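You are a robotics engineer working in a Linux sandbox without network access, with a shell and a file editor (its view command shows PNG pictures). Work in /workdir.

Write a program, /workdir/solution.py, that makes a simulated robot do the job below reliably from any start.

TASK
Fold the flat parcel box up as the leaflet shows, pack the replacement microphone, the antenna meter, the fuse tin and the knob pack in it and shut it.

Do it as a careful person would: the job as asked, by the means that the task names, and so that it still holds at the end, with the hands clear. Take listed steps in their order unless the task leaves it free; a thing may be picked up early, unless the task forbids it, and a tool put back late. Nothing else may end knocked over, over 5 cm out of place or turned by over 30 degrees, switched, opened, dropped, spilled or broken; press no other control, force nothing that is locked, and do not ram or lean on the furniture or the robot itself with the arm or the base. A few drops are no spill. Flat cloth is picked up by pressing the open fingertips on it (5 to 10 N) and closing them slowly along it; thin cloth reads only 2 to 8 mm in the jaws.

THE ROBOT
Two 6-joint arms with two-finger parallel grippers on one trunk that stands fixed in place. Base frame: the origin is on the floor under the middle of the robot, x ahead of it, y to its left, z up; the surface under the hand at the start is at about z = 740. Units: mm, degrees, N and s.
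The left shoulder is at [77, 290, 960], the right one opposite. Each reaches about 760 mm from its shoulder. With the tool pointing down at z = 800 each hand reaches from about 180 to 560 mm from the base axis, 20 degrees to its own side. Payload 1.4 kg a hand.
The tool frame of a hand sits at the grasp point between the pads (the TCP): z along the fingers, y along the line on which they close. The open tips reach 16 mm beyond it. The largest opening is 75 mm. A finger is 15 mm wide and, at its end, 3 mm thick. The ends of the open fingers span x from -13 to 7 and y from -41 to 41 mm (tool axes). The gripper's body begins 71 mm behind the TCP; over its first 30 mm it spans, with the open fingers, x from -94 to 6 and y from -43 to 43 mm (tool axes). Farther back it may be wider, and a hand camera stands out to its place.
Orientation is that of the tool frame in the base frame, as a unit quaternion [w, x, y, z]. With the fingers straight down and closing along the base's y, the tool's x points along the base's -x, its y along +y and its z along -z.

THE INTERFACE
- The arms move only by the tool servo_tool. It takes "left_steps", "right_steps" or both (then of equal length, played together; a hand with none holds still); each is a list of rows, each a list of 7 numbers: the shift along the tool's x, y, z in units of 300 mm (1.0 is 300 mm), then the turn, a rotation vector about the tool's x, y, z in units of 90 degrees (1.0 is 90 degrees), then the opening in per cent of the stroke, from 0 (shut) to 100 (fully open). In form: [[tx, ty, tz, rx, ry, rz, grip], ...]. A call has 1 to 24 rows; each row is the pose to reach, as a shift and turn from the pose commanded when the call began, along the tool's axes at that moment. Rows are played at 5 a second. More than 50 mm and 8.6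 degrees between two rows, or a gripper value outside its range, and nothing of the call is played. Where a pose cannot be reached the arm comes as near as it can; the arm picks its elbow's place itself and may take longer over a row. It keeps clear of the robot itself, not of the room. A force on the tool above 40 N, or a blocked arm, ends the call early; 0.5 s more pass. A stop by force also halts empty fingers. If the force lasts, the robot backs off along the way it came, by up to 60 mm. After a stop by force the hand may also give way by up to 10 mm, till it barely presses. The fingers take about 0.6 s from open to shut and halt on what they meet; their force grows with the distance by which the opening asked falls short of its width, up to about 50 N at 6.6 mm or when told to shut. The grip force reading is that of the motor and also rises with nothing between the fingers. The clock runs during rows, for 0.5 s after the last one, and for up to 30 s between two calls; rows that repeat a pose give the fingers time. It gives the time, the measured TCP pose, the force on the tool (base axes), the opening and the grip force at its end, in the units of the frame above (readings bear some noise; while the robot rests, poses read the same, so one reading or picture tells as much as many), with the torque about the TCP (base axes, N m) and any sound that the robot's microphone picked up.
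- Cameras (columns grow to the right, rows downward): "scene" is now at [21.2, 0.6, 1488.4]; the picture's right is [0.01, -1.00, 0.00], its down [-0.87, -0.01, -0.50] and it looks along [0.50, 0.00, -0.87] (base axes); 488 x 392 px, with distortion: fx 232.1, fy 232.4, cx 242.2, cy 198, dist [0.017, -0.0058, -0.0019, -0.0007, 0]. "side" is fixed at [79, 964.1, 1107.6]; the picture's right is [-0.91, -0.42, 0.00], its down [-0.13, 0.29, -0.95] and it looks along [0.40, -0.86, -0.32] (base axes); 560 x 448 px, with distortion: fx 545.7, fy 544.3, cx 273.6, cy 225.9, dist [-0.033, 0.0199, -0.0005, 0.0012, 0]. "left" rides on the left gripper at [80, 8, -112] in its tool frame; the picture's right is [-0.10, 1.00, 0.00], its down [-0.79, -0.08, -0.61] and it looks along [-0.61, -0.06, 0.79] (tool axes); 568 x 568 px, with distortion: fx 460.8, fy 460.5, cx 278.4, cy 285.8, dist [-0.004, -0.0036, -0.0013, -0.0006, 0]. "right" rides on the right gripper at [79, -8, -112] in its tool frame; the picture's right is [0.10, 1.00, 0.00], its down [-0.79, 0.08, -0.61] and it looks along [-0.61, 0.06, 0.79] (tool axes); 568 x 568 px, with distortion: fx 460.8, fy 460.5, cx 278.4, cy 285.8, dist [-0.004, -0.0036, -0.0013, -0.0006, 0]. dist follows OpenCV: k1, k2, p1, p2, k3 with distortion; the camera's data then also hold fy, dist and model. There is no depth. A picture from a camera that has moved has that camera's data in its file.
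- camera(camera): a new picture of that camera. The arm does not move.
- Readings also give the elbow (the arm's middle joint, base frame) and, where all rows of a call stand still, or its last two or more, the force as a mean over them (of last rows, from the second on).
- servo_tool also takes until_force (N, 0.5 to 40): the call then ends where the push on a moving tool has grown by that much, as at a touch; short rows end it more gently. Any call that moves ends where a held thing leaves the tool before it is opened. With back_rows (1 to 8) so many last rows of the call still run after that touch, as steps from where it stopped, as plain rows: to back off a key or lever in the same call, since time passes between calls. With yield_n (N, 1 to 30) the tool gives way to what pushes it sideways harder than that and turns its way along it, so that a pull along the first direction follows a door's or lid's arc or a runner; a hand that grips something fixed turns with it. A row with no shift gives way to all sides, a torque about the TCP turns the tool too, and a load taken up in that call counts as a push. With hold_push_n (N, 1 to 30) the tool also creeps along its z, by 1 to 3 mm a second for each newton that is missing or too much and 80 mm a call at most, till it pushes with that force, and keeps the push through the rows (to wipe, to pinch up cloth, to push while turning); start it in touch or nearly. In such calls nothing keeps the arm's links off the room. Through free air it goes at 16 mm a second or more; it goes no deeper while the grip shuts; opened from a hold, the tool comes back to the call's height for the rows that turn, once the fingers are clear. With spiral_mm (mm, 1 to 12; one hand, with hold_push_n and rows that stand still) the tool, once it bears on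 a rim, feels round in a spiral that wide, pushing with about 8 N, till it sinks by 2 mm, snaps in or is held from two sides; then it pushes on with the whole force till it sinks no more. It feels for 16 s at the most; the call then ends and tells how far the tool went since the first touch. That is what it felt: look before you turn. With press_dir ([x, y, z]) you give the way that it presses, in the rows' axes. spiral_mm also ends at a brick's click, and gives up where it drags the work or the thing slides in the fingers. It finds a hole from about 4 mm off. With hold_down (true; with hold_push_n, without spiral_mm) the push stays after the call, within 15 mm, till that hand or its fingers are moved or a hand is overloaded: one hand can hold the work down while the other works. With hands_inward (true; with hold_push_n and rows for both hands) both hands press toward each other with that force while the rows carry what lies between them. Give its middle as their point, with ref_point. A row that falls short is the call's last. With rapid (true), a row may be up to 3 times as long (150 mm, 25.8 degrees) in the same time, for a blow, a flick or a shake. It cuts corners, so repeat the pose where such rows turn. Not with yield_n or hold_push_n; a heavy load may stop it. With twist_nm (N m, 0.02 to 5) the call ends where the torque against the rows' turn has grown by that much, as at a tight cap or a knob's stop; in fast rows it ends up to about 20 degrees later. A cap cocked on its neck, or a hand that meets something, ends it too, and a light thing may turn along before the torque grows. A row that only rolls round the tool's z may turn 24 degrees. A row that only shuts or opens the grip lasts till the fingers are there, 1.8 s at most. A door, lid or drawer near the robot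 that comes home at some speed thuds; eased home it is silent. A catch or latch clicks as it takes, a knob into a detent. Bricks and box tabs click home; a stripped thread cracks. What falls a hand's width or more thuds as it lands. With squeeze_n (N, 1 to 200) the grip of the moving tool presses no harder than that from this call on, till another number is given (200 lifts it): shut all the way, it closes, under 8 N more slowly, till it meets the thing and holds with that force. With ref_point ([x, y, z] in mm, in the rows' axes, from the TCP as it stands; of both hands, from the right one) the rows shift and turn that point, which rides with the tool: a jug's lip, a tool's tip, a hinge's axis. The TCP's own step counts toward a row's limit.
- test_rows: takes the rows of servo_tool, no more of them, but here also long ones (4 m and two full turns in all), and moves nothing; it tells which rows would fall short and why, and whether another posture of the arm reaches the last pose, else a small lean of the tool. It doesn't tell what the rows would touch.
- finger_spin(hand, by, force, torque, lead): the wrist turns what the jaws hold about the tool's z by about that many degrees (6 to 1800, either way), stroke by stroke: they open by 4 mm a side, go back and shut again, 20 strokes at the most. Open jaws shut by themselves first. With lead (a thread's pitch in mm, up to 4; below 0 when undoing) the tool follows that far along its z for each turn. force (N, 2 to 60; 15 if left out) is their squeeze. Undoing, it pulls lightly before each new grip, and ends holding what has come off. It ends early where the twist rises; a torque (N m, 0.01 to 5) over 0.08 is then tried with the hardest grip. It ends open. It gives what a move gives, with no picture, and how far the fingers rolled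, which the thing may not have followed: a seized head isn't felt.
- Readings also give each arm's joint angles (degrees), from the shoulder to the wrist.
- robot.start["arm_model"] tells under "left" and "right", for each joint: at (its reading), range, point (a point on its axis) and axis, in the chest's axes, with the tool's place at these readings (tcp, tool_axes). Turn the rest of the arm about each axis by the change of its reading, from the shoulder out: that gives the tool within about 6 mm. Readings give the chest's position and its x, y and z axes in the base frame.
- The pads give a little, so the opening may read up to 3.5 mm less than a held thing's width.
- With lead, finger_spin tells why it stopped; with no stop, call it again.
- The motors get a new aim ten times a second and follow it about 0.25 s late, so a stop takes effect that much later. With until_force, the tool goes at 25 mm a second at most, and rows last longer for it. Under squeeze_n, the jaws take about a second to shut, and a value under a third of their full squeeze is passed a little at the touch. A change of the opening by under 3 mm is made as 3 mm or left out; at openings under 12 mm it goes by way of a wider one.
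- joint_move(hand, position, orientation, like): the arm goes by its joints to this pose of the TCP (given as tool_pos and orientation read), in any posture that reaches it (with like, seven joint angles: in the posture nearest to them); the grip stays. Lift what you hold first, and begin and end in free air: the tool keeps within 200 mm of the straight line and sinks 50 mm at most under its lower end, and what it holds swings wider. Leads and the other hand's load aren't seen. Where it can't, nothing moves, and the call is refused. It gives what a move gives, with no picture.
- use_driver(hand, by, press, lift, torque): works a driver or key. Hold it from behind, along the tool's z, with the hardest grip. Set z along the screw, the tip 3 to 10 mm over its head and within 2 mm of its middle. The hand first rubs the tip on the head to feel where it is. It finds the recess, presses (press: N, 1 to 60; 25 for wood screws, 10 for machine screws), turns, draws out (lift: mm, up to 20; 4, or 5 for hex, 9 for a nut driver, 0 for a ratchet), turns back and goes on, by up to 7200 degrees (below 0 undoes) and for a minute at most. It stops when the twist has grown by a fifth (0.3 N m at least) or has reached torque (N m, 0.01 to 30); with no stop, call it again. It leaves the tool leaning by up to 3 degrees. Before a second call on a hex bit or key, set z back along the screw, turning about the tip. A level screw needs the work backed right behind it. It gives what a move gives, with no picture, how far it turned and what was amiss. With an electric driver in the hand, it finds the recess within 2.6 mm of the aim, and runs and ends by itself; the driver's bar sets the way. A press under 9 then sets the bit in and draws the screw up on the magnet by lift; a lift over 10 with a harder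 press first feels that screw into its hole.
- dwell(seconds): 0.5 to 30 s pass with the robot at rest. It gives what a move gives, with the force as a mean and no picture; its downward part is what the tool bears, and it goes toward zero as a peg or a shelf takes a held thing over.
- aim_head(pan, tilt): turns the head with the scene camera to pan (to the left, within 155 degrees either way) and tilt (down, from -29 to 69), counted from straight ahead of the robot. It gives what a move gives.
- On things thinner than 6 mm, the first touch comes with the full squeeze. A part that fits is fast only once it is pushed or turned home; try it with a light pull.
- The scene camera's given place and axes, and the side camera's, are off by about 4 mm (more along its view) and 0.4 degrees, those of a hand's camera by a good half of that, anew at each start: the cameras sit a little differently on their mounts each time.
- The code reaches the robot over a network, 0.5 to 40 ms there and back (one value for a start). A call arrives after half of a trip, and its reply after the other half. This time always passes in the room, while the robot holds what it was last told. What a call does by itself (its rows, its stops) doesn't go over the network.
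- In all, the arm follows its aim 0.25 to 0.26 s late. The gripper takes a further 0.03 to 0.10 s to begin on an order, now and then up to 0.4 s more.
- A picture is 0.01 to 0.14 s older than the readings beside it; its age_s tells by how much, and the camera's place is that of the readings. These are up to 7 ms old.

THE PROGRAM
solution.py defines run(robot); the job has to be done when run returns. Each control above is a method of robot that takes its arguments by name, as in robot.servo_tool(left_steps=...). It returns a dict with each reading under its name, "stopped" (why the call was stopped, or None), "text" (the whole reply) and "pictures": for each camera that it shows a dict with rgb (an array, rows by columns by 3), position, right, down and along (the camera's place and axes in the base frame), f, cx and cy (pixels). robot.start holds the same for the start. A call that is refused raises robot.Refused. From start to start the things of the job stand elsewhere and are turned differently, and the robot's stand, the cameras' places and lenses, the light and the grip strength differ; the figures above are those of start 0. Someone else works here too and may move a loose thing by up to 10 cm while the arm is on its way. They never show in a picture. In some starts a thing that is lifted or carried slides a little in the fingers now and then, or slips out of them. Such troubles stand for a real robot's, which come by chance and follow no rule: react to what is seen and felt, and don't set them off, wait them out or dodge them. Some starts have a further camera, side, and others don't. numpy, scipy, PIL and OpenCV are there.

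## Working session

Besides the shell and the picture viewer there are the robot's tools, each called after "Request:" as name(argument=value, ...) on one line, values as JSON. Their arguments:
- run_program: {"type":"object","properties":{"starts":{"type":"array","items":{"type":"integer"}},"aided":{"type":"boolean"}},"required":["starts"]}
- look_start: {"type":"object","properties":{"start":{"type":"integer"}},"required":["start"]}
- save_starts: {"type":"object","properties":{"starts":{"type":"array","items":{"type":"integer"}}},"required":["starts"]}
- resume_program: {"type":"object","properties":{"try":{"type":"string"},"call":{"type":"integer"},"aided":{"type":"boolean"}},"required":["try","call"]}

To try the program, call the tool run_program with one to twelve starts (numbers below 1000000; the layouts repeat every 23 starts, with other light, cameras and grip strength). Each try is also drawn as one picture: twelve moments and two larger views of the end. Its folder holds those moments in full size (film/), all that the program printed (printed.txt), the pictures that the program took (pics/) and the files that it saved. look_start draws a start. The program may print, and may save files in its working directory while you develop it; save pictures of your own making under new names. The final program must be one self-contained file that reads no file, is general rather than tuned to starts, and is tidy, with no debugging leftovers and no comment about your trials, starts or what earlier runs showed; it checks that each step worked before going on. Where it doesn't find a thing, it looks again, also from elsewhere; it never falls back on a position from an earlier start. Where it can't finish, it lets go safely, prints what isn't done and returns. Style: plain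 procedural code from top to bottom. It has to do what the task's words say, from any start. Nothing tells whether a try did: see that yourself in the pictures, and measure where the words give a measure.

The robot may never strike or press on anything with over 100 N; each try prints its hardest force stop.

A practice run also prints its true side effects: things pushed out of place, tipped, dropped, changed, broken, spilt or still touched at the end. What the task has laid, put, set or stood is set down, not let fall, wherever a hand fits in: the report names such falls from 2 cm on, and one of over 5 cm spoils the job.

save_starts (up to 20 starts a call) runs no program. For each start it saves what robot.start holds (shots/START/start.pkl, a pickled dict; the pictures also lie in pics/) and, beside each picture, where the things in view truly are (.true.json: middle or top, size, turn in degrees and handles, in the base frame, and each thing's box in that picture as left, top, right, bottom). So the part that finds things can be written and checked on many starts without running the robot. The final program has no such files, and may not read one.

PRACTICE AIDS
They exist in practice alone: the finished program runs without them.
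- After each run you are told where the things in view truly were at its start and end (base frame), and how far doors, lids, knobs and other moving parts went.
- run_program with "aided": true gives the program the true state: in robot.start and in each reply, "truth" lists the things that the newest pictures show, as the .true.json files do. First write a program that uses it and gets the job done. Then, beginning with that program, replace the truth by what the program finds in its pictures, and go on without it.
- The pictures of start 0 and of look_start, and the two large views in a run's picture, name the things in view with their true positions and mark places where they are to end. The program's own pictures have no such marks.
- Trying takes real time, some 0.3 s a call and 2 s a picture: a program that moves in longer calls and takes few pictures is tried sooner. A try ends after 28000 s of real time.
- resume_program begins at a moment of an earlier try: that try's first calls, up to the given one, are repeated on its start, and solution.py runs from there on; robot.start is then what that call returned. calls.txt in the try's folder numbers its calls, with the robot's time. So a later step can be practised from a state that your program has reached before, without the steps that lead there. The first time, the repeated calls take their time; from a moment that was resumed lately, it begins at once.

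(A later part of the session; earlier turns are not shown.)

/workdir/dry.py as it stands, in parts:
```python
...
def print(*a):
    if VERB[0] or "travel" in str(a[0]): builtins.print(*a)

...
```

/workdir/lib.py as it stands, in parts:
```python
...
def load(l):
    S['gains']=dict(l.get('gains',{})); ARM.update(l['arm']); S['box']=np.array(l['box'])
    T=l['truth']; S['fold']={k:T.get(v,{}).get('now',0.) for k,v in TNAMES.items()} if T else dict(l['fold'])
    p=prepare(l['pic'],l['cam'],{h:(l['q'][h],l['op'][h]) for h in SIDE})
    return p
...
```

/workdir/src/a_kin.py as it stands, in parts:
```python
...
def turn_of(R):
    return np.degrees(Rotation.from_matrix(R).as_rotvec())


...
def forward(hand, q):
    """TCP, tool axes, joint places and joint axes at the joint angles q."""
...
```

```bash
cd /workdir && grep -n "NOTE 745" -A3 runs/058_start3/log.txt | cut -c1-700; tail -22 runs/058_start3/calls.txt | cut -c1-200; python - <<'E'
import pickle, numpy as np
np.set_printoptions(precision=1,suppress=True,linewidth=200)
C=pickle.load(open('runs/058_start3/calls.pkl','rb'))
for c in C[-22:]:
    t,q,w,j,f,m,p=c['right']; print(t,j,p,f)
E
```

```text
127:  NOTE 745 None [('right hand out of reach, approached as far as the arm can', "row 1 (row 1: the arm can't take that pose from this posture; short by 0.0 mm and 3.0 degrees)"), ('heard', 'click, click')]
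128-[747] squeezed r [ -3.3 -75.7  42.8] e [ 6.7 -1.7 18.8] r [-1.  1. -0.] f [ 0.  1. -3.] op 8.6 51.4 IW=98 WT=82 box [397, 170, 741] 0 0 
129-MARK fold_lid call 751 t 1134.0
130-UNTIL FW=89 IW=96 LBE=87 LFE=89 LS=88 RBE=87 RFE=89 RS=88 WT=82 box [397, 170, 741] 0 0
730 1104.3 s servo_tool
731 1105.4 s servo_tool
732 1106.7 s servo_tool
733 1108.0 s servo_tool
734 1110.0 s servo_tool
735 1111.2 s servo_tool
736 1112.5 s servo_tool
737 1113.2 s joint_move
738 1114.5 s servo_tool
739 1115.2 s joint_move
740 1116.6 s servo_tool
741 1119.3 s servo_tool
742 1120.6 s servo_tool
743 1122.1 s servo_tool
744 1123.3 s servo_tool
745 1124.9 s servo_tool
746 1126.0 s servo_tool
747 1128.8 s servo_tool
748 1130.3 s servo_tool
749 1131.4 s servo_tool
750 1132.7 s servo_tool
751 1134.0 s servo_tool
[ 36.1  44.6 105.3 -13.8  54.2  43.1] [ 36.1  43.1 105.  -11.5  56.3  43.6] [ 0.5 -0.1 -0.3 -1.3 -0.8  0.3] [0.1, -1.3, 0.9]
[40.4 42.  97.3  1.7 65.9 42.2] [39.2 43.  98.6  1.5 65.2 42.4] [ 0.5 -0.1 -0.3 -1.3 -0.8  0.4] [-0.2, -3.1, -1.4]
[42.9 44.9 91.3 11.7 73.1 42.8] [41.6 43.3 93.5 10.8 72.6 42.1] [ 0.5 -0.1 -0.3 -1.6 -1.   0.4] [-2.7, -5.2, -0.2]
[45.1 47.2 84.2 21.1 80.2 44.5] [43.9 45.4 86.  21.4 79.5 42.8] [ 0.6  0.  -0.3 -2.  -1.2  0.5] [-4.5, -5.8, 2.1]
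[47.4 51.2 75.2 31.1 87.1 45.9] [46.1 48.6 77.3 31.9 86.5 44.2] [ 0.6  0.2 -0.2 -2.5 -1.1  0.6] [-4.3, -6.3, 3.0]
[50.  58.9 60.5 44.6 95.  48.5] [48.7 55.9 62.4 46.4 94.7 46.6] [ 0.6  0.6 -0.1 -3.5 -1.3  0.8] [-3.9, -7.2, 3.8]
[51.4 65.6 49.6 53.1 99.2 50.4] [ 50.2  62.3  51.   56.2 100.3  48.6] [ 0.6  0.9  0.  -4.2 -1.5  0.9] [-2.9, -7.4, 5.0]
[ 52.2  71.7  40.6  59.1 101.7  51.8] [ 50.7  68.2  42.5  61.8 102.7  49.5] [ 0.7  1.3  0.2 -4.9 -1.9  1. ] [-4.0, -9.2, 5.1]
[52.2 72.  44.1 54.8 99.5 51.3] [ 50.6  68.7  42.6  61.5 103.2  49.6] [ 0.8  1.5  0.3 -4.8 -2.2  1. ] [-0.2, 0.6, 1.3]
[ 50.8  68.7  42.6  61.5 103.1  49.8] [ 50.8  68.7  42.6  61.5 103.1  49.8] [0. 0. 0. 0. 0. 0.] [0.7, -0.4, -0.2]
[ 51.5  71.1  44.4  58.5 101.5  50.6] [ 50.7  68.6  42.9  61.3 103.1  49.7] [ 0.1  0.   0.   0.  -0.2  0. ] [1.0, -1.5, 5.3]
[ 50.1  66.2  50.8  54.2 100.8  48.7] [ 49.6  65.4  49.6  57.8 102.   48.7] [ 0.2  0.9  0.4 -1.1 -0.8  0.3] [3.6, 3.0, 6.8]
[ 49.5  64.8  46.9  60.  103.4  48. ] [ 49.5  65.7  49.   58.1 102.1  48.7] [0. 0. 0. 0. 0. 0.] [-1.0, -2.4, -4.5]
[ 49.5  69.1  49.2  57.6 102.2  48.3] [ 49.5  66.2  48.5  58.5 102.2  48.8] [ 0.   1.4  0.7  0.  -0.2  0.1] [-5.3, -5.2, 6.2]
[ 49.3  64.7  47.6  57.2 103.1  47.8] [ 49.5  65.9  48.8  58.2 102.   48.7] [0. 0. 0. 0. 0. 0.] [2.9, 3.9, -2.0]
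[ 49.3  64.7  47.6  57.2 103.1  47.8] [ 49.7  66.1  48.5  58.5 102.   48.8] [0. 0. 0. 0. 0. 0.] [-1.6, -0.7, -0.1]
[ 51.   64.   47.3  57.  100.9  50.3] [ 49.5  70.1  34.7  69.5 102.   48.6] [ 0.2 -0.1 -0.2 -1.1 -0.7  0.3] [0.0, -3.0, 1.1]
[ 50.9  67.6  49.5  56.8 100.8  50.3] [ 49.5  68.5  38.2  68.  102.4  48.5] [ 0.2  0.9  0.4 -1.1 -0.8  0.3] [1.2, -2.1, 12.0]
[ 49.8  64.3  50.4  56.4 103.4  48.3] [ 50.   69.3  40.3  65.1 101.4  49.3] [0. 0. 0. 0. 0. 0.] [1.7, 1.4, 0.0]
[46.  45.5 67.9 48.6 92.2 43.6] [45.6 51.1 58.  57.4 93.5 45.2] [0. 0. 0. 0. 0. 0.] [3.2, 3.6, 1.2]
[46.  45.5 67.9 48.6 92.2 43.6] [45.5 51.1 58.6 56.8 92.  44.7] [0. 0. 0. 0. 0. 0.] [3.0, 2.9, 1.1]
[46.  45.5 67.9 48.6 92.2 43.6] [45.5 51.1 58.6 56.6 92.  44.7] [0. 0. 0. 0. 0. 0.] [3.3, 3.0, 0.6]
```

```bash
cd /workdir && cat > t43.py <<'E'
import pickle, numpy as np, sys
exec(open('src/a_kin.py').read())
np.set_printoptions(precision=1,suppress=True,linewidth=200)
C=pickle.load(open('runs/%s/calls.pkl'%sys.argv[1],'rb'))
for i,c in enumerate(C[-20:]):
    t,q,w,j,f,m,p=c['right']; a,A=forward('right',t)[:2]; b,B=forward('right',j)[:2]; print(i-20,a,b,b-a,turn_of(B@A.T),f,m)
E
python t43.py 058_start3; grep -h "out of reach" runs/0[45]*/log.txt | cut -c1-260 | tail -20
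```

```text
-20 [382.7 104.3 804.8] [385.5  93.5 808. ] [  2.8 -10.7   3.2] [ 0.3 -0.1 -0.5] [-2.7, -5.2, -0.2] [0.02, 0.01, 0.05]
-19 [382.9 107.8 801.8] [384.9  95.9 807.1] [  2.  -11.9   5.3] [-0.2 -0.   0.5] [-4.5, -5.8, 2.1] [0.02, -0.04, 0.05]
-18 [383.8 111.2 796.6] [385.6  97.6 807.1] [  1.8 -13.6  10.5] [-0.3  0.2  0.5] [-4.3, -6.3, 3.0] [0.04, 0.01, 0.02]
-17 [385.  116.5 787.4] [387.6 100.9 802.9] [  2.6 -15.6  15.5] [-0.9  0.4  0.6] [-3.9, -7.2, 3.8] [-0.01, 0.02, 0.06]
-16 [385.3 118.  774.8] [389.3 100.  796.2] [  4.  -18.   21.3] [-2.1 -0.1  0.3] [-2.9, -7.4, 5.0] [0.02, 0.02, -0.02]
-15 [384.4 119.1 760.3] [391.4  99.2 782.3] [  7.  -19.9  22. ] [-2.1  0.   0.6] [-4.0, -9.2, 5.1] [0.01, -0.02, 0.07]
-14 [379.  122.2 743. ] [392.7  97.1 777.6] [ 13.7 -25.   34.6] [-4.2 -1.6 -0.6] [-0.2, 0.6, 1.3] [-0.03, -0.06, 0.02]
-13 [391.5  98.6 777.6] [391.5  98.6 777.6] [0. 0. 0.] [0. 0. 0.] [0.7, -0.4, -0.2] [0.0, 0.04, 0.07]
-12 [380.2 102.7 749.3] [391.6  97.7 777.1] [11.5 -5.  27.9] [-0.3 -1.9 -0.2] [1.0, -1.5, 5.3] [-0.03, 0.03, 0.01]
-11 [389.4  96.6 763.5] [391.6  86.6 775.5] [  2.2 -10.   12. ] [-1.9  0.1 -0.7] [3.6, 3.0, 6.8] [-0.37, 0.23, -0.06]
-10 [399.4  86.8 792.5] [393.1  86.4 775.5] [ -6.2  -0.4 -16.9] [ 0.2  1.6 -0.4] [-1.0, -2.4, -4.5] [-0.04, 0.03, 0.04]
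-9 [386.6  77.3 746.1] [392.5  85.4 773.4] [ 5.9  8.1 27.3] [ 2.1 -1.7 -0.4] [-5.3, -5.2, 6.2] [0.03, -0.1, -0.03]
-8 [405.7  92.6 790.3] [392.9  86.  774.7] [-12.8  -6.6 -15.6] [-1.6  3.  -0.5] [2.9, 3.9, -2.0] [-0.07, 0.07, -0.07]
-7 [405.7  92.6 790.3] [391.4  86.8 774.3] [-14.3  -5.8 -16. ] [-1.7  3.1 -0.4] [-1.6, -0.7, -0.1] [0.03, 0.01, -0.01]
-6 [391.8 112.4 798.5] [396.3  90.7 800.1] [  4.5 -21.8   1.6] [-5.8  3.1 -0. ] [0.0, -3.0, 1.1] [0.0, 0.02, 0.03]
-5 [378.5  94.7 757. ] [394.5  86.6 798.7] [16.  -8.1 41.7] [-1.9 -0.7  0.2] [1.2, -2.1, 12.0] [-0.05, 0.0, 0.11]
-4 [397.1  88.9 782.1] [389.2  91.6 782.4] [-7.8  2.7  0.3] [-1.3  3.9 -0.5] [1.7, 1.4, 0.0] [0.0, 0.02, 0.0]
-3 [391.1  77.6 863.3] [396.5  74.  859.8] [ 5.5 -3.5 -3.4] [-3.8  2.6 -2.2] [3.2, 3.6, 1.2] [-0.03, 0.03, -0.05]
-2 [391.1  77.6 863.3] [394.1  76.1 857.8] [ 3.1 -1.5 -5.5] [-2.9  3.4 -1.5] [3.0, 2.9, 1.1] [-0.06, -0.03, -0.06]
-1 [391.1  77.6 863.3] [394.4  76.4 857.8] [ 3.4 -1.2 -5.4] [-2.8  3.4 -1.5] [3.3, 3.0, 0.6] [-0.05, 0.0, -0.03]
  NOTE 406 None [('left hand out of reach, approached as far as the arm can', "row 1 (row 1: the arm would meet the robot's body; short by 25.0 mm and 5.0 degrees)")]
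  NOTE 427 None [('left hand out of reach, approached as far as the arm can', "row 5 (row 5: the arm would meet the robot's body; short by 7.0 mm and 1.0 degrees)")]
  NOTE 446 None [('left hand out of reach, approached as far as the arm can', "row 3 (row 3: the arm would meet the robot's body; short by 8.0 mm and 1.0 degrees)")]
  NOTE 447 None [('left hand out of reach, approached as far as the arm can', "row 4 (row 4: the arm would meet the robot's body; short by 6.0 mm and 1.0 degrees)")]
  NOTE 464 None [('left hand out of reach, approached as far as the arm can', "row 2 (row 2: the arm would meet the robot's body; short by 3.0 mm and 1.0 degrees)")]
  NOTE 465 None [('left hand out of reach, approached as far as the arm can', "row 1 (row 1: the arm would meet the robot's body; short by 9.0 mm and 3.0 degrees)")]
  NOTE 466 None [('left hand out of reach, approached as far as the arm can', "row 1 (row 1: the arm would meet the robot's body; short by 22.0 mm and 5.0 degrees)")]
  NOTE 467 None [('left hand out of reach, approached as far as the arm can', "row 1 (row 1: the arm would meet the robot's body; short by 18.0 mm and 4.0 degrees)")]
  NOTE 549 None [('left hand out of reach, approached as far as the arm can', "row 1 (row 1: the arm would meet the robot's body; short by 7.0 mm and 1.0 degrees)")]
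  NOTE 214 None [('right hand out of reach, approached as far as the arm can', 'row 6 (row 6: the arm would meet the other arm; short by 35.0 mm and 2.0 degrees)')]
  NOTE 510 None [('right hand out of reach, approached as far as the arm can', 'row 2 (row 2: the arm would meet the other arm; short by 3.0 mm and 1.0 degrees)')]
  NOTE 39 None [('left hand out of reach, approached as far as the arm can', "row 13 (row 13: the arm would meet the robot's body; short by 22.0 mm and 5.0 degrees)")]
  NOTE 84 None [('left hand out of reach, approached as far as the arm can', "row 13 (row 13: the arm would meet the robot's body; short by 21.0 mm and 5.0 degrees)")]
  NOTE 392 None [('left hand out of reach, approached as far as the arm can', 'row 8 (row 8: the arm would meet the other arm; short by 5.0 mm and 1.0 degrees)')]
  NOTE 225 None [('left hand out of reach, approached as far as the arm can', "row 12 (row 12: the arm would meet the robot's body; short by 8.0 mm and 8.0 degrees)")]
  NOTE 379 None [('left hand out of reach, approached as far as the arm can', 'row 8 (row 8: the arm would meet the other arm; short by 4.0 mm and 1.0 degrees)')]
  NOTE 267 None [('left hand out of reach, approached as far as the arm can', "row 14 (row 14: the arm would meet the robot's body; short by 4.0 mm and 0.0 degrees)")]
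  NOTE 325 None [('left hand out of reach, approached as far as the arm can', 'row 10 (row 10: the arm would meet the other arm; short by 7.0 mm and 2.0 degrees)')]
  NOTE 364 None [('left hand out of reach, approached as far as the arm can', "row 8 (row 8: the arm would meet the robot's body; short by 8.0 mm and 4.0 degrees)")]
  NOTE 745 None [('right hand out of reach, approached as far as the arm can', "row 1 (row 1: the arm can't take that pose from this posture; short by 0.0 mm and 3.0 degrees)"), ('heard', 'click, click')]
```

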